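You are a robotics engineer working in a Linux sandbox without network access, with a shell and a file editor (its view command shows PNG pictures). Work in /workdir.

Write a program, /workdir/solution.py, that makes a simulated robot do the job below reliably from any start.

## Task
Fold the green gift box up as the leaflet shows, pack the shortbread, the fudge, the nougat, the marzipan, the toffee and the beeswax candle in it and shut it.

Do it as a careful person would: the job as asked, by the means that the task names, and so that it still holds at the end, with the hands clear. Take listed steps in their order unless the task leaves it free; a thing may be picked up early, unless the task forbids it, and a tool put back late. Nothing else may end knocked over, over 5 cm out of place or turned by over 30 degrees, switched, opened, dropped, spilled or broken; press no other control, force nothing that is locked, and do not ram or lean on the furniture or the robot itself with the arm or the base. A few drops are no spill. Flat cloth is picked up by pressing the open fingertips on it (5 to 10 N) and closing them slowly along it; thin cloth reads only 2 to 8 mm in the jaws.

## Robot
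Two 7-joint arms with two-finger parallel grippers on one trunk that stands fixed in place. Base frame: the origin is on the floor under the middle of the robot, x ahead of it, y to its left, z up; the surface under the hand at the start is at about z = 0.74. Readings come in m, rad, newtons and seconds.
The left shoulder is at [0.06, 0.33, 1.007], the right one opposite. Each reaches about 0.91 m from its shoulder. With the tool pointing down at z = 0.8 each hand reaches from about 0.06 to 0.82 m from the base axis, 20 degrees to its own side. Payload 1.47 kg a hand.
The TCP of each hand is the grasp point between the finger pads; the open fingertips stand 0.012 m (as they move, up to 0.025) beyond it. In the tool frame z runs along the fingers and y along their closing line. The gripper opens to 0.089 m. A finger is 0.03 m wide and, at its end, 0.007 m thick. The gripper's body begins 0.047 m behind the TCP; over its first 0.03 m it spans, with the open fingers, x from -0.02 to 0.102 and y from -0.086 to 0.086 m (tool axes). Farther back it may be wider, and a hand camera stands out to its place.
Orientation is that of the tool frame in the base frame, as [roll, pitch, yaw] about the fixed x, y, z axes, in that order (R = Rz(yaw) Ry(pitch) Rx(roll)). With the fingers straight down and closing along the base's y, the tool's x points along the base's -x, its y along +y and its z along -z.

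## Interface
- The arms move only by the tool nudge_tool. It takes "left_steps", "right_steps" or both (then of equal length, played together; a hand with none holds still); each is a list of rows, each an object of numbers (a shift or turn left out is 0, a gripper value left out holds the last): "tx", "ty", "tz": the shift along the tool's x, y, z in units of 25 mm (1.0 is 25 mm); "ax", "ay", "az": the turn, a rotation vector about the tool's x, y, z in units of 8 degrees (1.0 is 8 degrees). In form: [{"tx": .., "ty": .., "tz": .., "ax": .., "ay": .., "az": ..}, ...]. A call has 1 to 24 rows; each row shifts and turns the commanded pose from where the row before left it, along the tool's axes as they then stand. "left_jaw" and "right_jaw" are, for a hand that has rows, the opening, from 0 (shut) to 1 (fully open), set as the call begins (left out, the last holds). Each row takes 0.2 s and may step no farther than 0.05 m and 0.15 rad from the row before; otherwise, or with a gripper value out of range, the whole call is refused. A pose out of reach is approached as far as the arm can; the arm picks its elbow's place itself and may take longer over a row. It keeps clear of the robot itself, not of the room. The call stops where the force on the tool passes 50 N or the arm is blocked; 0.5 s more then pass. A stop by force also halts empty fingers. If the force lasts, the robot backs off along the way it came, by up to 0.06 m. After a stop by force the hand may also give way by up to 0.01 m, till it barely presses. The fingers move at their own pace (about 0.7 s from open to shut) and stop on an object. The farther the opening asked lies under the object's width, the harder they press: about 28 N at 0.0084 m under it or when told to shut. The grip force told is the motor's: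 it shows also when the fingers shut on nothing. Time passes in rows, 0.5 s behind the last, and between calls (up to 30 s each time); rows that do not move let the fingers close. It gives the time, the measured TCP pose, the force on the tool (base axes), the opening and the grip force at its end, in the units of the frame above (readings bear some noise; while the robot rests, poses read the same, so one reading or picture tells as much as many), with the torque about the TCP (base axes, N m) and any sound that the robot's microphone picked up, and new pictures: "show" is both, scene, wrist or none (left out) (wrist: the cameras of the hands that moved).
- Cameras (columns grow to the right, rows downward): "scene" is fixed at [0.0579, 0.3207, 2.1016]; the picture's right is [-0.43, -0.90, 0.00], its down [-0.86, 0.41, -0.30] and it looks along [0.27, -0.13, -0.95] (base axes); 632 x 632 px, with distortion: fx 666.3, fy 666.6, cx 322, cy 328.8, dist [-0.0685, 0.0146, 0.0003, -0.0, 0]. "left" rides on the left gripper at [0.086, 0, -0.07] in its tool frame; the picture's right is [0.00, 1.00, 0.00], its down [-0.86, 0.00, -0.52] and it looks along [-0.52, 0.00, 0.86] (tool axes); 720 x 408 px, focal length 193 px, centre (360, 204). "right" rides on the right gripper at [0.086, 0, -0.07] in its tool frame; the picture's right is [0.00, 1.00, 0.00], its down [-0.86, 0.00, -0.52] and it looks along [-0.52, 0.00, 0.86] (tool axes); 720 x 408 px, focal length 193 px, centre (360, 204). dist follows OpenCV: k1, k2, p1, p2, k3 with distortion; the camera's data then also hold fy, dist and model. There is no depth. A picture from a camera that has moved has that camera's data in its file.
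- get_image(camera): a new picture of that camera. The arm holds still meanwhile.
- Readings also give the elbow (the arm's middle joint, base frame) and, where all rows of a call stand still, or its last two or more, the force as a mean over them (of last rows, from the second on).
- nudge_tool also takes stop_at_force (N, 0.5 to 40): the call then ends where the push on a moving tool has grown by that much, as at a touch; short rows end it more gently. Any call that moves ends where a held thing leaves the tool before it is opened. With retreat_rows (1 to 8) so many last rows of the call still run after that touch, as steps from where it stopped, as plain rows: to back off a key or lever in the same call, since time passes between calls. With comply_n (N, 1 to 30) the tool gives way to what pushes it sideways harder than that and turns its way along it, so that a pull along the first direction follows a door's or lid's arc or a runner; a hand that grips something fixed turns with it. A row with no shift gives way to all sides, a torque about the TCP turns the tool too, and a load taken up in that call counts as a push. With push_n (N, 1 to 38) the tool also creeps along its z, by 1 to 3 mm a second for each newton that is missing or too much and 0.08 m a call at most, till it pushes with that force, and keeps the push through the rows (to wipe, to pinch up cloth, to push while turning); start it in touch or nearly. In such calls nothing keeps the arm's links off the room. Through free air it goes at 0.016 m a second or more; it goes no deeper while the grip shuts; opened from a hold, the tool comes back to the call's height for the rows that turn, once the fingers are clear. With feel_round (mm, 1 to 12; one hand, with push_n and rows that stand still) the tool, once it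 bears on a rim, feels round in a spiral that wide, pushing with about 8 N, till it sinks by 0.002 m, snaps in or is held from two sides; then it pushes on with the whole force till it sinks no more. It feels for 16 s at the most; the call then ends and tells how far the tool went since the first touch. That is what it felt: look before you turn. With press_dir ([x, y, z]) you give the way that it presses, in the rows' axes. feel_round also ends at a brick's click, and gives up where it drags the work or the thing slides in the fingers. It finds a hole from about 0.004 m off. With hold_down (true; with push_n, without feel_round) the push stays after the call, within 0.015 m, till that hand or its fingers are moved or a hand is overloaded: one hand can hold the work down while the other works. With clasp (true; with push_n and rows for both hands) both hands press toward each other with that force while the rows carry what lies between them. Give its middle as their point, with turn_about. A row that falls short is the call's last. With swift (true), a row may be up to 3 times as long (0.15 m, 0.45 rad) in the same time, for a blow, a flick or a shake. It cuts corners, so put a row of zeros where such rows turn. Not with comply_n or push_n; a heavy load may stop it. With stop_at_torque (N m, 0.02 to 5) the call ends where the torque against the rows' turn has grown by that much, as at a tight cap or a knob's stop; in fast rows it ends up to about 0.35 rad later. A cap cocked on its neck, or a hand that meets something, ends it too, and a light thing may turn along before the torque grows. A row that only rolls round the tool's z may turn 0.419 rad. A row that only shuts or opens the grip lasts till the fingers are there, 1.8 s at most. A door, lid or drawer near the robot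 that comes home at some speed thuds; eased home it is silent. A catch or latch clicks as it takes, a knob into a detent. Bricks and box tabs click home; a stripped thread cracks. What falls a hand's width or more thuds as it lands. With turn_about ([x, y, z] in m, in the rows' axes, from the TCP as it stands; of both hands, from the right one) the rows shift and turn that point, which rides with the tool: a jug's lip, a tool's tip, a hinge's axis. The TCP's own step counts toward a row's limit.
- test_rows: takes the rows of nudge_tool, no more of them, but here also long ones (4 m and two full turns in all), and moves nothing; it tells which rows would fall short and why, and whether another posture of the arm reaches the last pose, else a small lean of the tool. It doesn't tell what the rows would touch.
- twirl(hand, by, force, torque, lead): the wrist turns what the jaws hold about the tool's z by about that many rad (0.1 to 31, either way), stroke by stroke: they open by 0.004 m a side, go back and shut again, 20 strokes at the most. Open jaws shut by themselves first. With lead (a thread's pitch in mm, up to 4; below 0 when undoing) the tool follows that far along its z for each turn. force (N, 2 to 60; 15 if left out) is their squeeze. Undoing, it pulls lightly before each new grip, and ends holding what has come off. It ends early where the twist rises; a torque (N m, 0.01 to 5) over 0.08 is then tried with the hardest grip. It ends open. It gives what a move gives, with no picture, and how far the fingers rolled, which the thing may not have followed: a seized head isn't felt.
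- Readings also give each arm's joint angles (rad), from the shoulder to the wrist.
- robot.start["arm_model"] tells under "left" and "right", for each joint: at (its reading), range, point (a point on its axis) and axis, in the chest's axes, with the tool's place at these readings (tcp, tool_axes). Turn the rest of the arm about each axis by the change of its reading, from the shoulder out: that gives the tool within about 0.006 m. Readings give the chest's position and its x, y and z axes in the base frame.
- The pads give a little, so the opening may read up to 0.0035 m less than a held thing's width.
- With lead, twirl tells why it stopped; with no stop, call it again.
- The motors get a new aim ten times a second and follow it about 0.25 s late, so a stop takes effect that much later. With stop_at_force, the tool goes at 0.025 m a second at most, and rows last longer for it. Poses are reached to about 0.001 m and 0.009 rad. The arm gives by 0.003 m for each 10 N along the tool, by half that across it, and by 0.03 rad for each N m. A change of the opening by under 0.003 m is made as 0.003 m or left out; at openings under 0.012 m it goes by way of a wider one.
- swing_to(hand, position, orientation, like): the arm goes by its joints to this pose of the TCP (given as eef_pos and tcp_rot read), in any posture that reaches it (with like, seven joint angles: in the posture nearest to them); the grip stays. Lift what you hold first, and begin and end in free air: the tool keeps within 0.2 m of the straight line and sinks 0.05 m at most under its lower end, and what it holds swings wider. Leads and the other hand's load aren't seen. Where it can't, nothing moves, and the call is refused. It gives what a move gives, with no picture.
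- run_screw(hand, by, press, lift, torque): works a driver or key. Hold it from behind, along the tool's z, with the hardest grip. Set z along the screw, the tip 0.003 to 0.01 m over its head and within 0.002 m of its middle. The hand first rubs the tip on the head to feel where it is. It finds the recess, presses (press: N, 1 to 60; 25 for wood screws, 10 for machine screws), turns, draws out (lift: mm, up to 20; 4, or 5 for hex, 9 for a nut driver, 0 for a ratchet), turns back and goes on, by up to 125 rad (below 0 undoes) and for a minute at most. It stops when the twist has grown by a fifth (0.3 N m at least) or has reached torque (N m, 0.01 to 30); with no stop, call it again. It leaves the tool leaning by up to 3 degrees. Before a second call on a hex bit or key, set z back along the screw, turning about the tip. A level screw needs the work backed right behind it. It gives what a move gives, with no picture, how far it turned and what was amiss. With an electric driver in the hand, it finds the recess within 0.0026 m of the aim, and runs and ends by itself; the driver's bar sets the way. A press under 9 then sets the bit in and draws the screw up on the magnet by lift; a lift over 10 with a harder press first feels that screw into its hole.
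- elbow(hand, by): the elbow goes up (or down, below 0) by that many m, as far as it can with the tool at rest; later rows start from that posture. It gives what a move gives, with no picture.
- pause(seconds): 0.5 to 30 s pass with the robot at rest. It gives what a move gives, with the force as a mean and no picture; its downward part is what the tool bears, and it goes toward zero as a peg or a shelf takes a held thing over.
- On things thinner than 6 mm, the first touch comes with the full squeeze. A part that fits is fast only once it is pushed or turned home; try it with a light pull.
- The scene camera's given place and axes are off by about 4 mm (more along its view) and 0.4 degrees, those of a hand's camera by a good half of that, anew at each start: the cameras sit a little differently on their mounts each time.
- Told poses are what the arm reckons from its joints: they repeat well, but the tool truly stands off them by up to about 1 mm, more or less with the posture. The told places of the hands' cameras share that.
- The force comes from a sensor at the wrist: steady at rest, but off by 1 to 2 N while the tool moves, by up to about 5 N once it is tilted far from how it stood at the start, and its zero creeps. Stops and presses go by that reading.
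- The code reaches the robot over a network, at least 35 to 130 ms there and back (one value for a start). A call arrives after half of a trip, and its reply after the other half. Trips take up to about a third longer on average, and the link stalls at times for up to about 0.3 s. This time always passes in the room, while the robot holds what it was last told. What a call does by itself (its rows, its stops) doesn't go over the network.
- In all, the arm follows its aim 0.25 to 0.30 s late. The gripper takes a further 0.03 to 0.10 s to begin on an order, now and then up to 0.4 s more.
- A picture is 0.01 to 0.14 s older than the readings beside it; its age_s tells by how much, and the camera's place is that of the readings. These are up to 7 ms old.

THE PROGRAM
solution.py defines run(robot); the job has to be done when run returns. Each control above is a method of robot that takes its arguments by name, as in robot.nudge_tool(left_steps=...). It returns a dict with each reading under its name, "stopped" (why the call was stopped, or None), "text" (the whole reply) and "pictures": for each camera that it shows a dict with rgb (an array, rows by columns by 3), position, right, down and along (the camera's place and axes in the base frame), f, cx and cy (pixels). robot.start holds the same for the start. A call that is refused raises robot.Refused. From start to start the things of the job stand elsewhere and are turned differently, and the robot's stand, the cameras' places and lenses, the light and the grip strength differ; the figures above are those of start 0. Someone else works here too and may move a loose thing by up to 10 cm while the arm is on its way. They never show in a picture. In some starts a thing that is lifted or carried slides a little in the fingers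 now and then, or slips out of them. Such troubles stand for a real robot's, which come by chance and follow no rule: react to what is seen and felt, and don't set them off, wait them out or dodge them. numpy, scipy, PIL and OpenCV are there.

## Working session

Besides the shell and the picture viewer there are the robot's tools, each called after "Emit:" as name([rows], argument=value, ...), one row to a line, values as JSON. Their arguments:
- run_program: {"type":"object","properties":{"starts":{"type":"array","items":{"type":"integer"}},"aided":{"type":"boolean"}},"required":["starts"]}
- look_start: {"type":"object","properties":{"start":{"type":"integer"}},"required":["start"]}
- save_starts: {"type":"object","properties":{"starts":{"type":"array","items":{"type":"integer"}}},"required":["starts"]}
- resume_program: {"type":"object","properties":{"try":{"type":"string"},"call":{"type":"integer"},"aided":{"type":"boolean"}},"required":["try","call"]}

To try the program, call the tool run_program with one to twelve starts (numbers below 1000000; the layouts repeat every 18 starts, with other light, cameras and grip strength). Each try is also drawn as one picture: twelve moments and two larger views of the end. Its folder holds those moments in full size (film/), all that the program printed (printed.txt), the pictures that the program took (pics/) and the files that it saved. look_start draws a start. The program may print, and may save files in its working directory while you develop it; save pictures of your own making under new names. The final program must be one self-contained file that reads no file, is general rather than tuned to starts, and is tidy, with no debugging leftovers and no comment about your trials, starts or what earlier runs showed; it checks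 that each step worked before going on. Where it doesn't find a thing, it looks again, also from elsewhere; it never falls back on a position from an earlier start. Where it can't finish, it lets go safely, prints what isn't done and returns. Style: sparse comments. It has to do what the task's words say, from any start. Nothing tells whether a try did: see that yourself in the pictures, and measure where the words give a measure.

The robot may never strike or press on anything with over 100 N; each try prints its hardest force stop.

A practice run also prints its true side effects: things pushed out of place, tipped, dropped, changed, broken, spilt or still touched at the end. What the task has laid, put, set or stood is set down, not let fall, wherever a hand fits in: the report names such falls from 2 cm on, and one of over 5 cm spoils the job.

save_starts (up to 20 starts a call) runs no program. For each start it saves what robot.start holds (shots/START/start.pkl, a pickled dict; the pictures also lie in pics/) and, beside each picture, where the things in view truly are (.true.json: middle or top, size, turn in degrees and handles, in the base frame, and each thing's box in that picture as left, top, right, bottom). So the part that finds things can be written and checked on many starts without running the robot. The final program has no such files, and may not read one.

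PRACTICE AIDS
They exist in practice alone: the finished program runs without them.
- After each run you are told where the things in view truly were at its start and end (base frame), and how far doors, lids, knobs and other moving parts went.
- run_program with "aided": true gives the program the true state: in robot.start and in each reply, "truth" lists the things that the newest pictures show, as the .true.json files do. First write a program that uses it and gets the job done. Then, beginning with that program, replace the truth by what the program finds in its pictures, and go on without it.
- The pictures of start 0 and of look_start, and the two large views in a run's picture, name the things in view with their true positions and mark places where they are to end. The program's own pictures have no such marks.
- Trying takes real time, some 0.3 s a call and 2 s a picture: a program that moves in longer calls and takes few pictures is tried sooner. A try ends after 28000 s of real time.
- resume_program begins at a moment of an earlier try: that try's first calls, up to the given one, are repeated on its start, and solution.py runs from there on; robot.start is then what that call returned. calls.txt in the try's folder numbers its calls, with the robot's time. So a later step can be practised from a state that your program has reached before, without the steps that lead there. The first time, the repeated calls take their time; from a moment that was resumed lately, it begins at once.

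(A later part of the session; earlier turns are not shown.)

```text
truly, at the start (base frame, m): green gift box middle [0.421, 0.12, 0.741], turned 6.0 degrees; shortbread middle [0.309, -0.157, 0.75], turned 174.0 degrees; green gift box inside top [0.421, 0.122, 0.743], turned 6.0 degrees; fudge middle [0.313, -0.075, 0.75], turned -84.0 degrees; nougat middle [0.259, -0.07, 0.75], turned -96.0 degrees; marzipan middle [0.376, -0.163, 0.749], turned 100.0 degrees; toffee middle [0.414, -0.238, 0.749], turned -97.0 degrees; beeswax candle middle [0.287, -0.229, 0.75], turned 101.0 degrees; orange flat plug middle [0.403, -0.343, 0.745], turned -95.0 degrees; orange round plug middle [0.4, -0.389, 0.746], turned -95.0 degrees; brushroll leaflet middle [0.652, -0.2, 0.873], turned 85.0 degrees; orange charging lead middle [0.303, -0.358, 0.742]; green gift box front wall middle [0.431, 0.02, 0.741], turned to -0.0 degrees (shut 90.0, open 0.0); green gift box wall top middle [0.434, -0.007, 0.741], turned to -0.0 degrees (shut 90.0, open 0.0); green gift box left side middle [0.301, 0.108, 0.741], turned to -0.0 degrees (shut 90.0, open 0.0); green gift box left front ear middle [0.311, 0.006, 0.741], turned to -0.0 degrees (shut 90.0, open 0.0)
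truly, at the end (base frame, m): orange flat plug middle [0.403, -0.343, 0.745], turned -95.0 degrees; orange charging lead middle [0.303, -0.358, 0.742]; orange round plug middle [0.4, -0.389, 0.746], turned -95.0 degrees; red flat plug middle [0.395, -0.443, 0.745], turned -95.0 degrees; red charging lead middle [0.295, -0.458, 0.742]; green gift box wall top middle [0.444, -0.004, 0.79], turned to 87.7 degrees (shut 90.0, open 0.0); red round plug middle [0.392, -0.488, 0.746], turned -95.0 degrees; green gift box front wall middle [0.445, -0.007, 0.766], turned to 89.4 degrees (shut 90.0, open 0.0); green gift box inner wall middle [0.444, 0.0, 0.766], turned to 91.4 degrees (shut 90.0, open 0.0); green gift box lid flap middle [0.444, 0.005, 0.771], turned to 87.4 degrees (shut 90.0, open 0.0); brushroll leaflet middle [0.654, -0.201, 0.873], turned 85.0 degrees; green gift box right front ear middle [0.512, 0.003, 0.766], turned to 89.6 degrees (shut 90.0, open 0.0); yellow flat plug middle [0.387, -0.542, 0.745], turned -95.0 degrees; green gift box left side middle [0.341, 0.061, 0.766], turned to 89.2 degrees (shut 90.0, open 0.0); green gift box lid middle [0.437, 0.077, 0.79], turned to 92.1 degrees (shut 90.0, open 0.0); green gift box right lid wing middle [0.528, 0.082, 0.772], turned to 92.5 degrees (shut 90.0, open 0.0)
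truly, parts that move: green gift box front wall turns from 90 (shut) to 0 (open) degrees: -0 at the start, -0 to 90.8 on the way, 89.4 at the end; green gift box wall top turns from 90 (shut) to 0 (open) degrees: -0 at the start, -0 to 88.9 on the way, 87.7 at the end; green gift box left side turns from 90 (shut) to 0 (open) degrees: -0 at the start, -0 to 160 on the way, 89.2 at the end; green gift box left front ear turns from 90 (shut) to 0 (open) degrees: -0 at the start, -75.4 to 154.2 on the way, 89.6 at the end; green gift box inner wall turns from 90 (shut) to 0 (open) degrees: -0 at the start, -0 to 130.5 on the way, 91.4 at the end; green gift box right lid wing turns from 90 (shut) to 0 (open) degrees: 0 at the start, 0 to 166.6 on the way, 92.5 at the end; green gift box lid turns from 90 (shut) to 0 (open) degrees: 0 at the start, 0 to 92.1 on the way, 92.1 at the end; green gift box lid flap turns from 90 (shut) to 0 (open) degrees: 0 at the start, 0 to 101.9 on the way, 87.4 at the end

start 346: the program ran to its end; ended at 756 s after 462 calls; force stops 0; side effects: none; picture: runs/088_start346/film.png
truly, at the start (base frame, m): green gift box middle [0.393, 0.248, 0.741], turned -6.0 degrees; shortbread middle [0.273, -0.192, 0.75], turned 72.0 degrees; green gift box inside top [0.394, 0.249, 0.743], turned -6.0 degrees; fudge middle [0.299, -0.007, 0.75], turned -24.0 degrees; nougat middle [0.394, -0.115, 0.75], turned 68.0 degrees; marzipan middle [0.299, -0.088, 0.749], turned -65.0 degrees; toffee middle [0.389, -0.196, 0.749], turned -166.0 degrees; beeswax candle middle [0.446, -0.025, 0.75], turned 1.0 degrees; brushroll leaflet middle [0.645, -0.111, 0.873], turned 87.0 degrees; orange flat plug middle [0.401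, -0.261, 0.745], turned -93.0 degrees; orange round plug middle [0.399, -0.307, 0.746], turned -93.0 degrees; green gift box front wall middle [0.384, 0.147, 0.741], turned to -0.0 degrees (shut 90.0, open 0.0); green gift box wall top middle [0.381, 0.12, 0.741], turned to -0.0 degrees (shut 90.0, open 0.0); orange charging lead middle [0.301, -0.278, 0.742]; green gift box right side middle [0.514, 0.236, 0.741], turned to 0.0 degrees (shut 90.0, open 0.0); green gift box right front ear middle [0.504, 0.134, 0.741], turned to -0.0 degrees (shut 90.0, open 0.0)
truly, at the end (base frame, m): orange flat plug middle [0.401, -0.261, 0.745], turned -93.0 degrees; orange round plug middle [0.399, -0.307, 0.746], turned -93.0 degrees; orange charging lead middle [0.301, -0.278, 0.742]; red flat plug middle [0.396, -0.36, 0.745], turned -93.0 degrees; red charging lead middle [0.296, -0.378, 0.742]; red round plug middle [0.394, -0.406, 0.746], turned -93.0 degrees; yellow flat plug middle [0.391, -0.46, 0.745], turned -93.0 degrees; green gift box wall top middle [0.405, 0.034, 0.79], turned to 87.4 degrees (shut 90.0, open 0.0); green gift box front wall middle [0.405, 0.031, 0.766], turned to 89.4 degrees (shut 90.0, open 0.0); green gift box inner wall middle [0.405, 0.038, 0.766], turned to 91.8 degrees (shut 90.0, open 0.0); green gift box lid flap middle [0.404, 0.043, 0.771], turned to 87.3 degrees (shut 90.0, open 0.0); brushroll leaflet middle [0.645, -0.111, 0.873], turned 87.0 degrees; green gift box right front ear middle [0.472, 0.039, 0.766], turned to 89.6 degrees (shut 90.0, open 0.0); gift box leaflet middle [0.67, 0.339, 0.873], turned -92.0 degrees; green gift box back wall middle [0.394, 0.185, 0.766], turned to 87.3 degrees (shut 90.0, open 0.0); green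 gift box left side middle [0.303, 0.101, 0.766], turned to 89.1 degrees (shut 90.0, open 0.0)
truly, parts that move: green gift box front wall turns from 90 (shut) to 0 (open) degrees: -0 at the start, -0 to 90.7 on the way, 89.4 at the end; green gift box wall top turns from 90 (shut) to 0 (open) degrees: -0 at the start, -0 to 87.8 on the way, 87.4 at the end; green gift box right side turns from 90 (shut) to 0 (open) degrees: 0 at the start, 0 to 158.4 on the way, 89.1 at the end; green gift box right front ear turns from 90 (shut) to 0 (open) degrees: -0 at the start, -70.3 to 156.1 on the way, 89.6 at the end; green gift box inner wall turns from 90 (shut) to 0 (open) degrees: -0 at the start, -0 to 129.5 on the way, 91.8 at the end; green gift box back wall turns from 90 (shut) to 0 (open) degrees: -0 at the start, -0.2 to 90.5 on the way, 87.3 at the end; green gift box right back ear turns from 90 (shut) to 0 (open) degrees: 0 at the start, -70.3 to 172 on the way, 89.4 at the end; green gift box right lid wing turns from 90 (shut) to 0 (open) degrees: 0 at the start, 0 to 167.2 on the way, 94 at the end

start 347: the program ran to its end; ended at 794 s after 480 calls; force stops 0; side effects: none; picture: runs/088_start347/film.png
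truly, at the start (base frame, m): green gift box middle [0.581, 0.22, 0.741], turned 29.0 degrees; shortbread middle [0.499, -0.187, 0.75], turned -46.0 degrees; green gift box inside top [0.58, 0.222, 0.743], turned 29.0 degrees; fudge middle [0.567, -0.1, 0.75], turned 175.0 degrees; nougat middle [0.707, -0.118, 0.75], turned 145.0 degrees; marzipan middle [0.494, -0.011, 0.749], turned -10.0 degrees; toffee middle [0.571, -0.041, 0.749], turned -109.0 degrees; beeswax candle middle [0.708, 0.018, 0.75], turned -120.0 degrees; green gift box left back ear middle [0.427, 0.25, 0.741], turned to 0.0 degrees (shut 90.0, open 0.0); orange charging lead middle [0.523, -0.258, 0.742]; green gift box left side middle [0.476, 0.162, 0.741], turned to -0.0 degrees (shut 90.0, open 0.0); green gift box left lid wing middle [0.389, 0.342, 0.741], turned to 0.0 degrees (shut 90.0, open 0.0); orange flat plug middle [0.623, -0.238, 0.745], turned -92.0 degrees; green gift box back wall middle [0.533, 0.309, 0.741], turned to -0.0 degrees (shut 90.0, open 0.0); green gift box left front ear middle [0.525, 0.072, 0.741], turned to -0.0 degrees (shut 90.0, open 0.0); orange round plug middle [0.622, -0.284, 0.746], turned -92.0 degrees
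truly, at the end (base frame, m): green gift box middle [0.521, 0.118, 0.741], turned 7.0 degrees; orange charging lead middle [0.523, -0.258, 0.742]; red charging lead middle [0.52, -0.358, 0.742]; orange round plug middle [0.622, -0.284, 0.746], turned -92.0 degrees; orange flat plug middle [0.623, -0.238, 0.745], turned -92.0 degrees; red flat plug middle [0.62, -0.338, 0.745], turned -92.0 degrees; red round plug middle [0.618, -0.384, 0.746], turned -92.0 degrees; green gift box wall top middle [0.53, 0.045, 0.79], turned to 86.6 degrees (shut 90.0, open 0.0); yellow flat plug middle [0.616, -0.438, 0.745], turned -92.0 degrees; green gift box front wall middle [0.53, 0.042, 0.766], turned to 89.4 degrees (shut 90.0, open 0.0); green gift box inner wall middle [0.529, 0.049, 0.766], turned to 92.5 degrees (shut 90.0, open 0.0); green gift box lid flap middle [0.529, 0.054, 0.771], turned to 87.4 degrees (shut 90.0, open 0.0); green gift box left side middle [0.425, 0.107, 0.766], turned to 89.1 degrees (shut 90.0, open 0.0); green gift box left lid wing middle [0.43, 0.111, 0.772], turned to 94.4 degrees (shut 90.0, open 0.0); green gift box back wall middle [0.512, 0.195, 0.766], turned to 87.3 degrees (shut 90.0, open 0.0); green gift box right front ear middle [0.597, 0.053, 0.766], turned to 89.6 degrees (shut 90.0, open 0.0)
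truly, parts that move: green gift box left back ear turns from 90 (shut) to 0 (open) degrees: 0 at the start, -70.1 to 171.9 on the way, 89.4 at the end; green gift box left side turns from 90 (shut) to 0 (open) degrees: -0 at the start, -0 to 158.3 on the way, 89.1 at the end; green gift box left lid wing turns from 90 (shut) to 0 (open) degrees: 0 at the start, -2.4 to 170.4 on the way, 94.4 at the end; green gift box back wall turns from 90 (shut) to 0 (open) degrees: -0 at the start, -0.1 to 90.5 on the way, 87.3 at the end; green gift box left front ear turns from 90 (shut) to 0 (open) degrees: -0 at the start, -70.1 to 159.9 on the way, 89.6 at the end; green gift box lid turns from 90 (shut) to 0 (open) degrees: -0 at the start, -0 to 92.1 on the way, 92.1 at the end; green gift box lid flap turns from 90 (shut) to 0 (open) degrees: -0 at the start, -0 to 103.5 on the way, 87.4 at the end; green gift box right lid wing turns from 90 (shut) to 0 (open) degrees: 0 at the start, 0 to 167 on the way, 93.8 at the end
```

```bash
cd /workdir && md5sum solution.py && ls -d runs/088* && wc -c runs/088*/printed.txt && cat runs/088*/printed.txt; cat /tmp/chk.py; python /tmp/chk.py 088
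```

```text
701410a228d9fbf9fa1aa7b7baa7a36a  solution.py
runs/088_start336
runs/088_start337
runs/088_start338
runs/088_start339
runs/088_start340
runs/088_start341
runs/088_start342
runs/088_start343
runs/088_start344
runs/088_start345
runs/088_start346
runs/088_start347
0 runs/088_start336/printed.txt
0 runs/088_start337/printed.txt
0 runs/088_start338/printed.txt
0 runs/088_start339/printed.txt
0 runs/088_start340/printed.txt
0 runs/088_start341/printed.txt
0 runs/088_start342/printed.txt
0 runs/088_start343/printed.txt
0 runs/088_start344/printed.txt
0 runs/088_start345/printed.txt
0 runs/088_start346/printed.txt
0 runs/088_start347/printed.txt
0 total
import glob,os,sys
from PIL import Image, ImageDraw
run=sys.argv[1]
A=[];B=[]
for d in sorted(glob.glob(f'runs/{run}_*')):
    pics=sorted(glob.glob(d+'/pics/*.png'),key=lambda p:int(os.path.basename(p).split('_')[0]))
    k=max(i for i in range(1,len(pics)) if 'right' in pics[i] and 'right' in pics[i-1])
    a=Image.open(pics[k]).convert('RGB').crop((180,20,540,320)); ImageDraw.Draw(a).text((3,3),d[-3:],fill=(255,255,0)); A.append(a)
    b=Image.open(sorted(glob.glob(d+'/film/*.png'))[-1]).convert('RGB').resize((380,380),Image.LANCZOS); ImageDraw.Draw(b).text((3,3),d[-3:],fill=(255,255,0)); B.append(b)
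for ims,out in ((A,'pics/packed.png'),(B,'pics/ends.png')):
    w,h=ims[0].size; W=Image.new('RGB',(4*w,3*h))
    for k,i in enumerate(ims): W.paste(i,(k%4*w,k//4*h))
    W.save(out)
```

View /workdir/pics/packed.png

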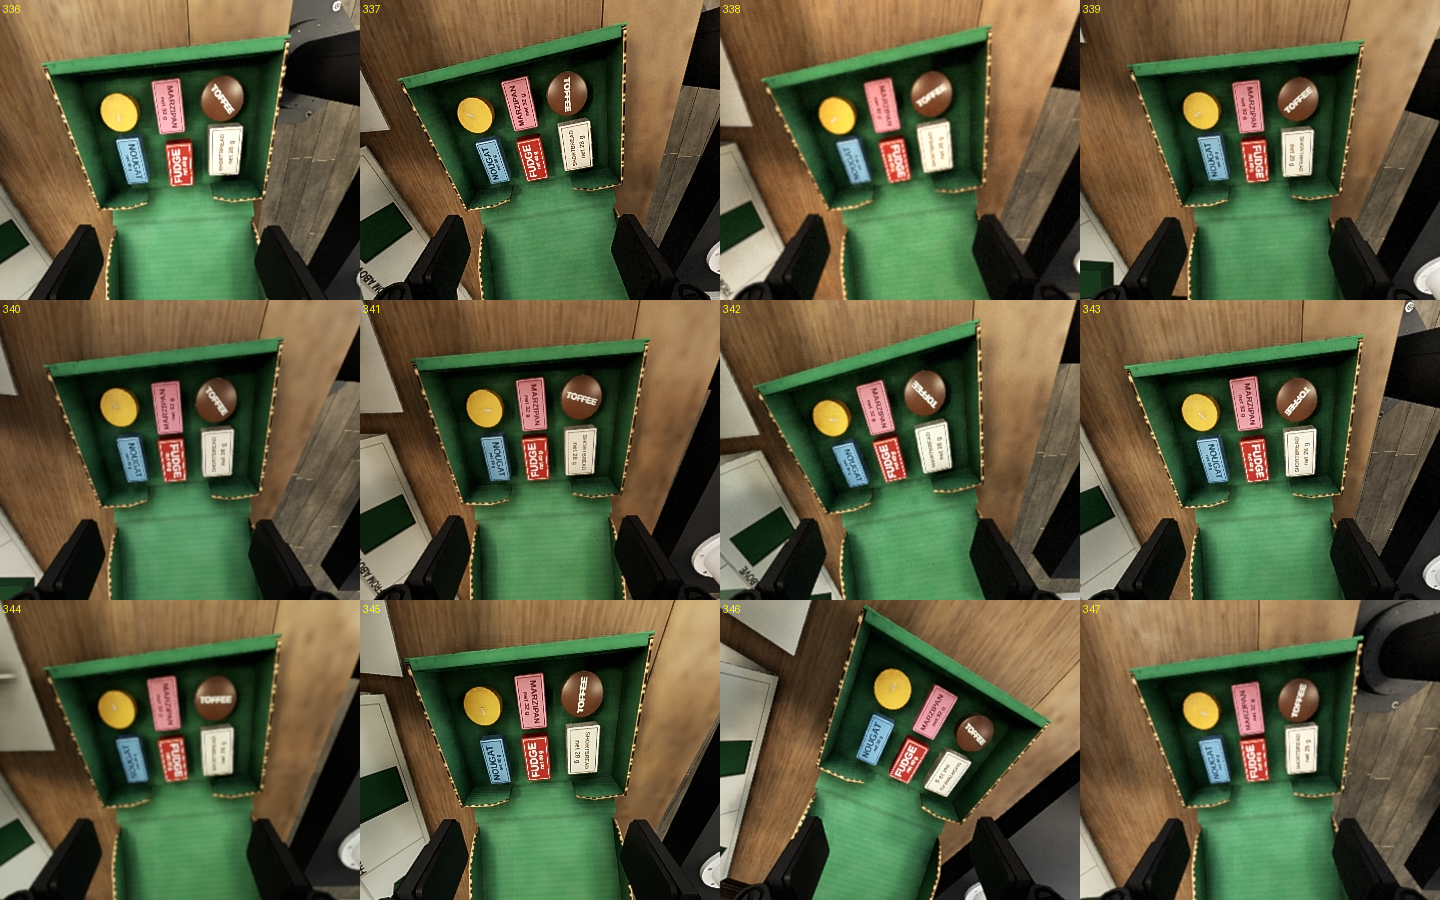

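View /workdir/pics/ends.png

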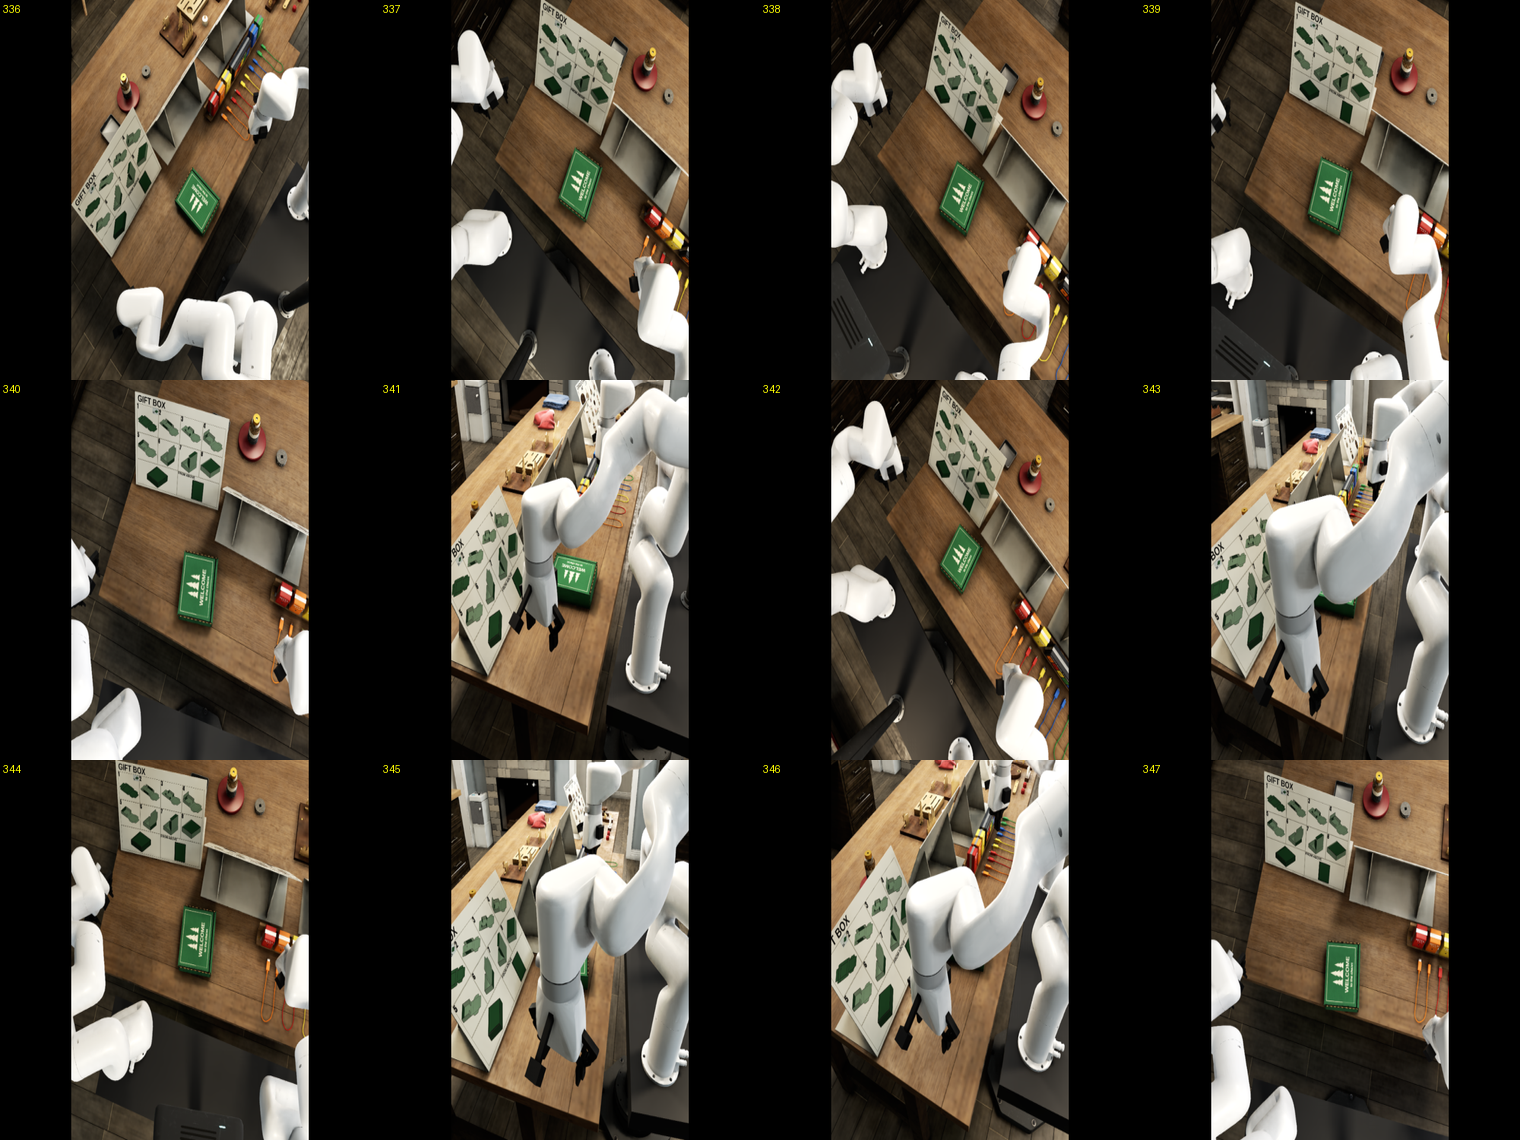

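Emit:
run_program(starts=[348,349,350,351,352,353])

```text
start 348: the program ran to its end; ended at 836 s after 486 calls; force stops 0; side effects: none; picture: runs/089_start348/film.png
truly, at the start (base frame, m): green gift box middle [0.477, 0.224, 0.741], turned 16.0 degrees; shortbread middle [0.45, -0.14, 0.75], turned -149.0 degrees; green gift box inside top [0.477, 0.225, 0.743], turned 16.0 degrees; fudge middle [0.403, -0.004, 0.75], turned -49.0 degrees; nougat middle [0.49, -0.02, 0.75], turned -113.0 degrees; marzipan middle [0.298, -0.092, 0.749], turned 99.0 degrees; toffee middle [0.531, -0.13, 0.749], turned 142.0 degrees; beeswax candle middle [0.369, -0.086, 0.75], turned -67.0 degrees; green gift box left side middle [0.362, 0.19, 0.741], turned to -0.0 degrees (shut 90.0, open 0.0); orange flat plug middle [0.473, -0.264, 0.745], turned -95.0 degrees; orange charging lead middle [0.373, -0.279, 0.742]; green gift box left back ear middle [0.334, 0.286, 0.741], turned to 0.0 degrees (shut 90.0, open 0.0); green gift box back wall middle [0.449, 0.32, 0.741], turned to -0.0 degrees (shut 90.0, open 0.0); orange round plug middle [0.47, -0.31, 0.746], turned -95.0 degrees; green gift box left front ear middle [0.391, 0.091, 0.741], turned to -0.0 degrees (shut 90.0, open 0.0); green gift box front wall middle [0.506, 0.127, 0.741], turned to -0.0 degrees (shut 90.0, open 0.0)
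truly, at the end (base frame, m): green gift box middle [0.428, 0.133, 0.741], turned 11.0 degrees; orange charging lead middle [0.373, -0.279, 0.742]; orange flat plug middle [0.473, -0.264, 0.745], turned -95.0 degrees; orange round plug middle [0.47, -0.31, 0.746], turned -95.0 degrees; red charging lead middle [0.365, -0.379, 0.742]; red flat plug middle [0.465, -0.363, 0.745], turned -95.0 degrees; red round plug middle [0.462, -0.409, 0.746], turned -95.0 degrees; yellow flat plug middle [0.457, -0.463, 0.745], turned -95.0 degrees; green gift box wall top middle [0.441, 0.061, 0.79], turned to 88.0 degrees (shut 90.0, open 0.0); green gift box front wall middle [0.442, 0.058, 0.766], turned to 89.4 degrees (shut 90.0, open 0.0); green gift box inner wall middle [0.44, 0.065, 0.766], turned to 91.2 degrees (shut 90.0, open 0.0); green gift box back wall middle [0.414, 0.21, 0.766], turned to 87.3 degrees (shut 90.0, open 0.0); green gift box lid flap middle [0.44, 0.069, 0.771], turned to 87.4 degrees (shut 90.0, open 0.0); green gift box right back ear middle [0.483, 0.218, 0.766], turned to 89.4 degrees (shut 90.0, open 0.0); green gift box right front ear middle [0.508, 0.074, 0.766], turned to 89.6 degrees (shut 90.0, open 0.0); green gift box left side middle [0.333, 0.116, 0.766], turned to 89.2 degrees (shut 90.0, open 0.0)
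truly, parts that move: green gift box left side turns from 90 (shut) to 0 (open) degrees: -0 at the start, -0 to 159.1 on the way, 89.2 at the end; green gift box left back ear turns from 90 (shut) to 0 (open) degrees: 0 at the start, -72.5 to 171.9 on the way, 89.4 at the end; green gift box back wall turns from 90 (shut) to 0 (open) degrees: -0 at the start, -0.1 to 90.5 on the way, 87.3 at the end; green gift box left front ear turns from 90 (shut) to 0 (open) degrees: -0 at the start, -72.5 to 158.8 on the way, 89.6 at the end; green gift box front wall turns from 90 (shut) to 0 (open) degrees: -0 at the start, -0 to 90.9 on the way, 89.4 at the end; green gift box lid turns from 90 (shut) to 0 (open) degrees: 0 at the start, -0.1 to 92.1 on the way, 92.1 at the end; green gift box right back ear turns from 90 (shut) to 0 (open) degrees: 0 at the start, -69 to 172 on the way, 89.4 at the end; green gift box right lid wing turns from 90 (shut) to 0 (open) degrees: 0 at the start, 0 to 167.1 on the way, 93.1 at the end

start 349: the program ran to its end; ended at 908 s after 544 calls; force stops 0; side effects: none; picture: runs/089_start349/film.png
truly, at the start (base frame, m): green gift box middle [0.354, 0.166, 0.741], turned -2.0 degrees; shortbread middle [0.314, -0.097, 0.75], turned -147.0 degrees; green gift box inside top [0.354, 0.167, 0.743], turned -2.0 degrees; fudge middle [0.464, -0.114, 0.75], turned -67.0 degrees; nougat middle [0.28, -0.19, 0.75], turned -99.0 degrees; marzipan middle [0.386, -0.088, 0.749], turned 73.0 degrees; toffee middle [0.544, -0.119, 0.749], turned 79.0 degrees; beeswax candle middle [0.385, -0.18, 0.75], turned -57.0 degrees; green gift box right side middle [0.474, 0.162, 0.741], turned to 0.0 degrees (shut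 90.0, open 0.0); green gift box right front ear middle [0.471, 0.06, 0.741], turned to -0.0 degrees (shut 90.0, open 0.0); green gift box front wall middle [0.351, 0.065, 0.741], turned to -0.0 degrees (shut 90.0, open 0.0); green gift box right back ear middle [0.477, 0.262, 0.741], turned to 0.0 degrees (shut 90.0, open 0.0); green gift box wall top middle [0.35, 0.038, 0.741], turned to -0.0 degrees (shut 90.0, open 0.0); green gift box inner wall middle [0.349, 0.011, 0.741], turned to -0.0 degrees (shut 90.0, open 0.0); green gift box back wall middle [0.356, 0.266, 0.741], turned to -0.0 degrees (shut 90.0, open 0.0); orange flat plug middle [0.457, -0.288, 0.745], turned -86.0 degrees
truly, at the end (base frame, m): green gift box middle [0.425, 0.056, 0.741], turned 8.0 degrees; orange charging lead middle [0.359, -0.317, 0.742]; orange flat plug middle [0.457, -0.288, 0.745], turned -86.0 degrees; orange round plug middle [0.46, -0.334, 0.746], turned -86.0 degrees; red charging lead middle [0.366, -0.417, 0.742]; red flat plug middle [0.463, -0.387, 0.745], turned -86.0 degrees; green gift box wall top middle [0.436, -0.017, 0.79], turned to 85.9 degrees (shut 90.0, open 0.0); red round plug middle [0.466, -0.433, 0.746], turned -86.0 degrees; green gift box front wall middle [0.437, -0.02, 0.766], turned to 89.4 degrees (shut 90.0, open 0.0); green gift box inner wall middle [0.436, -0.013, 0.766], turned to 93.3 degrees (shut 90.0, open 0.0); green gift box lid flap middle [0.435, -0.009, 0.771], turned to 87.5 degrees (shut 90.0, open 0.0); yellow flat plug middle [0.469, -0.487, 0.745], turned -86.0 degrees; green gift box right front ear middle [0.503, -0.007, 0.766], turned to 89.6 degrees (shut 90.0, open 0.0); green gift box left side middle [0.33,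 0.042, 0.766], turned to 89.2 degrees (shut 90.0, open 0.0); green gift box left lid wing middle [0.335, 0.047, 0.772], turned to 92.4 degrees (shut 90.0, open 0.0); green gift box lid middle [0.424, 0.063, 0.79], turned to 92.0 degrees (shut 90.0, open 0.0)
truly, parts that move: green gift box right side turns from 90 (shut) to 0 (open) degrees: 0 at the start, 0 to 159 on the way, 89.2 at the end; green gift box right front ear turns from 90 (shut) to 0 (open) degrees: -0 at the start, -72.1 to 155.2 on the way, 89.6 at the end; green gift box front wall turns from 90 (shut) to 0 (open) degrees: -0 at the start, -0 to 90.6 on the way, 89.4 at the end; green gift box right back ear turns from 90 (shut) to 0 (open) degrees: 0 at the start, -72.1 to 172 on the way, 89.4 at the end; green gift box wall top turns from 90 (shut) to 0 (open) degrees: -0 at the start, -0 to 87.9 on the way, 85.9 at the end; green gift box inner wall turns from 90 (shut) to 0 (open) degrees: -0 at the start, -0 to 128.3 on the way, 93.3 at the end; green gift box back wall turns from 90 (shut) to 0 (open) degrees: -0 at the start, -0.1 to 90.5 on the way, 87.3 at the end; green gift box right lid wing turns from 90 (shut) to 0 (open) degrees: 0 at the start, 0 to 166.7 on the way, 93.8 at the end

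start 350: the program ran to its end; ended at 766 s after 472 calls; force stops 1, the hardest at 50 N; side effects: none; picture: runs/089_start350/film.png
truly, at the start (base frame, m): green gift box middle [0.426, 0.052, 0.741], turned 3.0 degrees; shortbread middle [0.489, -0.342, 0.75], turned 96.0 degrees; green gift box inside top [0.426, 0.054, 0.743], turned 3.0 degrees; fudge middle [0.3, -0.162, 0.75], turned -94.0 degrees; nougat middle [0.543, -0.184, 0.75], turned 91.0 degrees; marzipan middle [0.46, -0.255, 0.749], turned -175.0 degrees; toffee middle [0.328, -0.364, 0.749], turned 43.0 degrees; beeswax candle middle [0.39, -0.208, 0.75], turned 15.0 degrees; orange flat plug middle [0.465, -0.444, 0.745], turned -94.0 degrees; orange round plug middle [0.462, -0.49, 0.746], turned -94.0 degrees; green gift box left side middle [0.306, 0.045, 0.741], turned to -0.0 degrees (shut 90.0, open 0.0); red flat plug middle [0.458, -0.544, 0.745], turned -94.0 degrees; orange charging lead middle [0.365, -0.46, 0.742]; green gift box front wall middle [0.432, -0.049, 0.741], turned to -0.0 degrees (shut 90.0, open 0.0); green gift box back wall middle [0.42, 0.152, 0.741], turned to -0.0 degrees (shut 90.0, open 0.0); green gift box left front ear middle [0.311, -0.057, 0.741], turned to -0.0 degrees (shut 90.0, open 0.0)
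truly, at the end (base frame, m): green gift box middle [0.448, 0.042, 0.741], turned 8.0 degrees; green gift box wall top middle [0.459, -0.031, 0.79], turned to 87.8 degrees (shut 90.0, open 0.0); orange charging lead middle [0.365, -0.46, 0.742]; green gift box front wall middle [0.459, -0.034, 0.766], turned to 89.4 degrees (shut 90.0, open 0.0); orange flat plug middle [0.465, -0.444, 0.745], turned -94.0 degrees; green gift box inner wall middle [0.458, -0.027, 0.766], turned to 91.4 degrees (shut 90.0, open 0.0); green gift box lid flap middle [0.457, -0.023, 0.771], turned to 87.4 degrees (shut 90.0, open 0.0); orange round plug middle [0.462, -0.49, 0.746], turned -94.0 degrees; green gift box left side middle [0.353, 0.028, 0.766], turned to 89.2 degrees (shut 90.0, open 0.0); green gift box left lid wing middle [0.358, 0.033, 0.772], turned to 93.3 degrees (shut 90.0, open 0.0); green gift box right front ear middle [0.526, -0.022, 0.766], turned to 89.6 degrees (shut 90.0, open 0.0); green gift box lid middle [0.448, 0.049, 0.79], turned to 92.1 degrees (shut 90.0, open 0.0); red flat plug middle [0.458, -0.544, 0.745], turned -94.0 degrees; red charging lead middle [0.358, -0.56, 0.742]; brushroll leaflet middle [0.712, -0.299, 0.873], turned 86.0 degrees; green gift box right lid wing middle [0.538, 0.058, 0.772], turned to 92.6 degrees (shut 90.0, open 0.0)
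truly, parts that move: green gift box left side turns from 90 (shut) to 0 (open) degrees: -0 at the start, -0 to 159.5 on the way, 89.2 at the end; green gift box front wall turns from 90 (shut) to 0 (open) degrees: -0 at the start, -0 to 90.9 on the way, 89.4 at the end; green gift box back wall turns from 90 (shut) to 0 (open) degrees: -0 at the start, -0.3 to 90.5 on the way, 87.3 at the end; green gift box left front ear turns from 90 (shut) to 0 (open) degrees: -0 at the start, -73.8 to 161.3 on the way, 89.6 at the end; green gift box lid flap turns from 90 (shut) to 0 (open) degrees: 0 at the start, 0 to 103 on the way, 87.4 at the end; green gift box lid turns from 90 (shut) to 0 (open) degrees: 0 at the start, -0.1 to 92.1 on the way, 92.1 at the end; green gift box right lid wing turns from 90 (shut) to 0 (open) degrees: 0 at the start, 0 to 166.5 on the way, 92.6 at the end; green gift box inner wall turns from 90 (shut) to 0 (open) degrees: 0 at the start, -1.2 to 126.1 on the way, 91.4 at the end

start 351: the program ran to its end; ended at 816 s after 476 calls; force stops 0; side effects: none; picture: runs/089_start351/film.png
truly, at the start (base frame, m): green gift box middle [0.57, 0.235, 0.741], turned 6.0 degrees; shortbread middle [0.588, -0.188, 0.75], turned -5.0 degrees; green gift box inside top [0.57, 0.236, 0.743], turned 6.0 degrees; fudge middle [0.45, -0.014, 0.75], turned -43.0 degrees; nougat middle [0.521, -0.112, 0.75], turned 136.0 degrees; marzipan middle [0.621, -0.093, 0.749], turned 174.0 degrees; toffee middle [0.572, -0.027, 0.749], turned -64.0 degrees; beeswax candle middle [0.679, -0.169, 0.75], turned 61.0 degrees; green gift box left side middle [0.45, 0.223, 0.741], turned to -0.0 degrees (shut 90.0, open 0.0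); green gift box left front ear middle [0.461, 0.121, 0.741], turned to -0.0 degrees (shut 90.0, open 0.0); green gift box front wall middle [0.58, 0.134, 0.741], turned to -0.0 degrees (shut 90.0, open 0.0); orange charging lead middle [0.487, -0.314, 0.742]; green gift box wall top middle [0.583, 0.107, 0.741], turned to -0.0 degrees (shut 90.0, open 0.0); green gift box left back ear middle [0.441, 0.322, 0.741], turned to 0.0 degrees (shut 90.0, open 0.0); green gift box inner wall middle [0.586, 0.08, 0.741], turned to -0.0 degrees (shut 90.0, open 0.0); orange flat plug middle [0.586, -0.292, 0.745], turned -91.0 degrees
truly, at the end (base frame, m): orange charging lead middle [0.487, -0.314, 0.742]; red charging lead middle [0.486, -0.414, 0.742]; orange flat plug middle [0.586, -0.292, 0.745], turned -91.0 degrees; orange round plug middle [0.586, -0.338, 0.746], turned -91.0 degrees; red flat plug middle [0.585, -0.392, 0.745], turned -91.0 degrees; red round plug middle [0.585, -0.438, 0.746], turned -91.0 degrees; green gift box wall top middle [0.508, 0.057, 0.79], turned to 87.0 degrees (shut 90.0, open 0.0); green gift box front wall middle [0.509, 0.054, 0.766], turned to 89.4 degrees (shut 90.0, open 0.0); yellow flat plug middle [0.585, -0.492, 0.745], turned -91.0 degrees; green gift box inner wall middle [0.508, 0.061, 0.766], turned to 92.1 degrees (shut 90.0, open 0.0); green gift box lid flap middle [0.507, 0.066, 0.771], turned to 87.4 degrees (shut 90.0, open 0.0); green gift box back wall middle [0.487, 0.207, 0.766], turned to 87.3 degrees (shut 90.0, open 0.0); green gift box left side middle [0.402, 0.116, 0.766], turned to 89.1 degrees (shut 90.0, open 0.0); green gift box left lid wing middle [0.407, 0.121, 0.772], turned to 91.2 degrees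 (shut 90.0, open 0.0); green gift box right back ear middle [0.557, 0.213, 0.766], turned to 89.4 degrees (shut 90.0, open 0.0); green gift box right front ear middle [0.575, 0.067, 0.766], turned to 89.6 degrees (shut 90.0, open 0.0)
truly, parts that move: green gift box left side turns from 90 (shut) to 0 (open) degrees: -0 at the start, -0 to 158.8 on the way, 89.1 at the end; green gift box left front ear turns from 90 (shut) to 0 (open) degrees: -0 at the start, -71.9 to 160.9 on the way, 89.6 at the end; green gift box front wall turns from 90 (shut) to 0 (open) degrees: -0 at the start, -0 to 90.7 on the way, 89.4 at the end; green gift box wall top turns from 90 (shut) to 0 (open) degrees: -0 at the start, -0 to 88 on the way, 87 at the end; green gift box left back ear turns from 90 (shut) to 0 (open) degrees: 0 at the start, -71.8 to 172 on the way, 89.4 at the end; green gift box inner wall turns from 90 (shut) to 0 (open) degrees: -0 at the start, -0.2 to 127.4 on the way, 92.1 at the end; green gift box back wall turns from 90 (shut) to 0 (open) degrees: -0 at the start, -0.3 to 90.5 on the way, 87.3 at the end; green gift box left lid wing turns from 90 (shut) to 0 (open) degrees: 0 at the start, -1.7 to 163.9 on the way, 91.2 at the end

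start 352: the program ran to its end; ended at 834 s after 497 calls; force stops 0; side effects: none; picture: runs/089_start352/film.png
truly, at the start (base frame, m): green gift box middle [0.367, 0.178, 0.741], turned -4.0 degrees; shortbread middle [0.367, -0.261, 0.75], turned 132.0 degrees; green gift box inside top [0.368, 0.18, 0.743], turned -4.0 degrees; fudge middle [0.27, -0.115, 0.75], turned 99.0 degrees; nougat middle [0.416, -0.073, 0.75], turned -156.0 degrees; marzipan middle [0.339, -0.072, 0.749], turned -76.0 degrees; toffee middle [0.464, -0.201, 0.749], turned 78.0 degrees; beeswax candle middle [0.246, -0.261, 0.75], turned -135.0 degrees; orange flat plug middle [0.412, -0.351, 0.745], turned -91.0 degrees; orange round plug middle [0.412, -0.397, 0.746], turned -91.0 degrees; brushroll leaflet middle [0.65, -0.192, 0.873], turned 89.0 degrees; red flat plug middle [0.411, -0.451, 0.745], turned -91.0 degrees; red round plug middle [0.41, -0.497, 0.746], turned -91.0 degrees; green gift box front wall middle [0.36, 0.077, 0.741], turned to -0.0 degrees (shut 90.0, open 0.0); green gift box wall top middle [0.358, 0.05, 0.741], turned to -0.0 degrees (shut 90.0, open 0.0); green gift box inner wall middle [0.357, 0.023, 0.741], turned to 0.0 degrees (shut 90.0, open 0.0)
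truly, at the end (base frame, m): orange flat plug middle [0.412, -0.351, 0.745], turned -91.0 degrees; orange charging lead middle [0.313, -0.373, 0.742]; orange round plug middle [0.412, -0.397, 0.746], turned -91.0 degrees; red flat plug middle [0.411, -0.451, 0.745], turned -91.0 degrees; green gift box wall top middle [0.406, -0.007, 0.79], turned to 87.6 degrees (shut 90.0, open 0.0); green gift box front wall middle [0.406, -0.01, 0.766], turned to 89.4 degrees (shut 90.0, open 0.0); red charging lead middle [0.311, -0.473, 0.742]; green gift box inner wall middle [0.405, -0.003, 0.766], turned to 91.5 degrees (shut 90.0, open 0.0); green gift box lid flap middle [0.405, 0.001, 0.771], turned to 87.3 degrees (shut 90.0, open 0.0); red round plug middle [0.41, -0.497, 0.746], turned -91.0 degrees; brushroll leaflet middle [0.65, -0.192, 0.873], turned 89.0 degrees; green gift box right front ear middle [0.473, 0.001, 0.766], turned to 89.6 degrees (shut 90.0, open 0.0); green gift box left side middle [0.301, 0.056, 0.766], turned to 89.2 degrees (shut 90.0, open 0.0); green gift box left lid wing middle [0.306, 0.06, 0.772], turned to 92.4 degrees (shut 90.0, open 0.0); green gift box lid middle [0.397, 0.073, 0.79], turned to 92.2 degrees (shut 90.0, open 0.0); yellow flat plug middle [0.409, -0.551, 0.745], turned -91.0 degrees
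truly, parts that move: green gift box front wall turns from 90 (shut) to 0 (open) degrees: -0 at the start, -0 to 90.6 on the way, 89.4 at the end; green gift box wall top turns from 90 (shut) to 0 (open) degrees: -0 at the start, -0 to 88.5 on the way, 87.6 at the end; green gift box inner wall turns from 90 (shut) to 0 (open) degrees: 0 at the start, 0 to 128.3 on the way, 91.5 at the end; green gift box right front ear turns from 90 (shut) to 0 (open) degrees: -0 at the start, -70.7 to 157.8 on the way, 89.6 at the end; green gift box right lid wing turns from 90 (shut) to 0 (open) degrees: 0 at the start, 0 to 166.2 on the way, 93.7 at the end; green gift box right back ear turns from 90 (shut) to 0 (open) degrees: 0 at the start, -70.6 to 172 on the way, 89.4 at the end; green gift box back wall turns from 90 (shut) to 0 (open) degrees: -0 at the start, -0.1 to 90.5 on the way, 87.3 at the end; green gift box lid turns from 90 (shut) to 0 (open) degrees: 0 at the start, -0.1 to 92.2 on the way, 92.2 at the end

start 353: the program ran to its end; ended at 781 s after 473 calls; force stops 0; side effects: none; picture: runs/089_start353/film.png
truly, at the start (base frame, m): green gift box middle [0.569, 0.21, 0.741], turned 34.0 degrees; shortbread middle [0.523, -0.231, 0.75], turned 151.0 degrees; green gift box inside top [0.568, 0.211, 0.743], turned 34.0 degrees; fudge middle [0.487, -0.125, 0.75], turned 158.0 degrees; nougat middle [0.412, -0.136, 0.75], turned 113.0 degrees; marzipan middle [0.487, -0.019, 0.749], turned -14.0 degrees; toffee middle [0.637, -0.226, 0.749], turned -133.0 degrees; beeswax candle middle [0.617, -0.061, 0.75], turned 61.0 degrees; green gift box left side middle [0.469, 0.143, 0.741], turned to -0.0 degrees (shut 90.0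, open 0.0); green gift box back wall middle [0.514, 0.294, 0.741], turned to -0.0 degrees (shut 90.0, open 0.0); green gift box left back ear middle [0.414, 0.227, 0.741], turned to 0.0 degrees (shut 90.0, open 0.0); green gift box front wall middle [0.625, 0.126, 0.741], turned to -0.0 degrees (shut 90.0, open 0.0); green gift box left front ear middle [0.525, 0.058, 0.741], turned to -0.0 degrees (shut 90.0, open 0.0); green gift box wall top middle [0.64, 0.103, 0.741], turned to -0.0 degrees (shut 90.0, open 0.0); orange flat plug middle [0.56, -0.316, 0.745], turned -95.0 degrees; orange round plug middle [0.557, -0.362, 0.746], turned -95.0 degrees
truly, at the end (base frame, m): green gift box middle [0.511, 0.11, 0.741], turned 8.0 degrees; orange charging lead middle [0.46, -0.331, 0.742]; red charging lead middle [0.452, -0.431, 0.742]; orange flat plug middle [0.56, -0.316, 0.745], turned -95.0 degrees; orange round plug middle [0.557, -0.362, 0.746], turned -95.0 degrees; red flat plug middle [0.552, -0.416, 0.745], turned -95.0 degrees; red round plug middle [0.549, -0.462, 0.746], turned -95.0 degrees; green gift box wall top middle [0.522, 0.037, 0.79], turned to 87.6 degrees (shut 90.0, open 0.0); green gift box front wall middle [0.522, 0.034, 0.766], turned to 89.4 degrees (shut 90.0, open 0.0); green gift box inner wall middle [0.521, 0.041, 0.766], turned to 91.6 degrees (shut 90.0, open 0.0); green gift box lid flap middle [0.521, 0.045, 0.771], turned to 87.4 degrees (shut 90.0, open 0.0); yellow flat plug middle [0.544, -0.516, 0.745], turned -95.0 degrees; green gift box left side middle [0.415, 0.096, 0.766], turned to 89.2 degrees (shut 90.0, open 0.0); green gift box left lid wing middle [0.421, 0.101, 0.772], turned to 93.5 degrees (shut 90.0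, open 0.0); green gift box back wall middle [0.5, 0.187, 0.766], turned to 87.3 degrees (shut 90.0, open 0.0); green gift box right front ear middle [0.589, 0.047, 0.766], turned to 89.6 degrees (shut 90.0, open 0.0)
truly, parts that move: green gift box left side turns from 90 (shut) to 0 (open) degrees: -0 at the start, -0 to 159 on the way, 89.2 at the end; green gift box back wall turns from 90 (shut) to 0 (open) degrees: -0 at the start, -0.1 to 90.5 on the way, 87.3 at the end; green gift box left back ear turns from 90 (shut) to 0 (open) degrees: 0 at the start, -72.1 to 172 on the way, 89.4 at the end; green gift box front wall turns from 90 (shut) to 0 (open) degrees: -0 at the start, -0 to 91.1 on the way, 89.4 at the end; green gift box left front ear turns from 90 (shut) to 0 (open) degrees: -0 at the start, -72.2 to 156.8 on the way, 89.6 at the end; green gift box wall top turns from 90 (shut) to 0 (open) degrees: -0 at the start, -0 to 88.1 on the way, 87.6 at the end; green gift box lid turns from 90 (shut) to 0 (open) degrees: -0 at the start, -0.2 to 92.1 on the way, 92.1 at the end; green gift box left lid wing turns from 90 (shut) to 0 (open) degrees: 0 at the start, -1.6 to 168.3 on the way, 93.5 at the end
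```

```bash
cd /workdir && md5sum solution.py && wc -c runs/089*/printed.txt && python /tmp/chk.py 089 && grep -nE "open\(|imwrite|\.save\(|truth|DEV|pickle|np\.load" solution.py; ls runs/089_start348/pics | tail -4
```

```text
701410a228d9fbf9fa1aa7b7baa7a36a  solution.py
0 runs/089_start348/printed.txt
0 runs/089_start349/printed.txt
0 runs/089_start350/printed.txt
0 runs/089_start351/printed.txt
0 runs/089_start352/printed.txt
0 runs/089_start353/printed.txt
0 total
534_left.json
534_left.png
535_right.json
535_right.png
```

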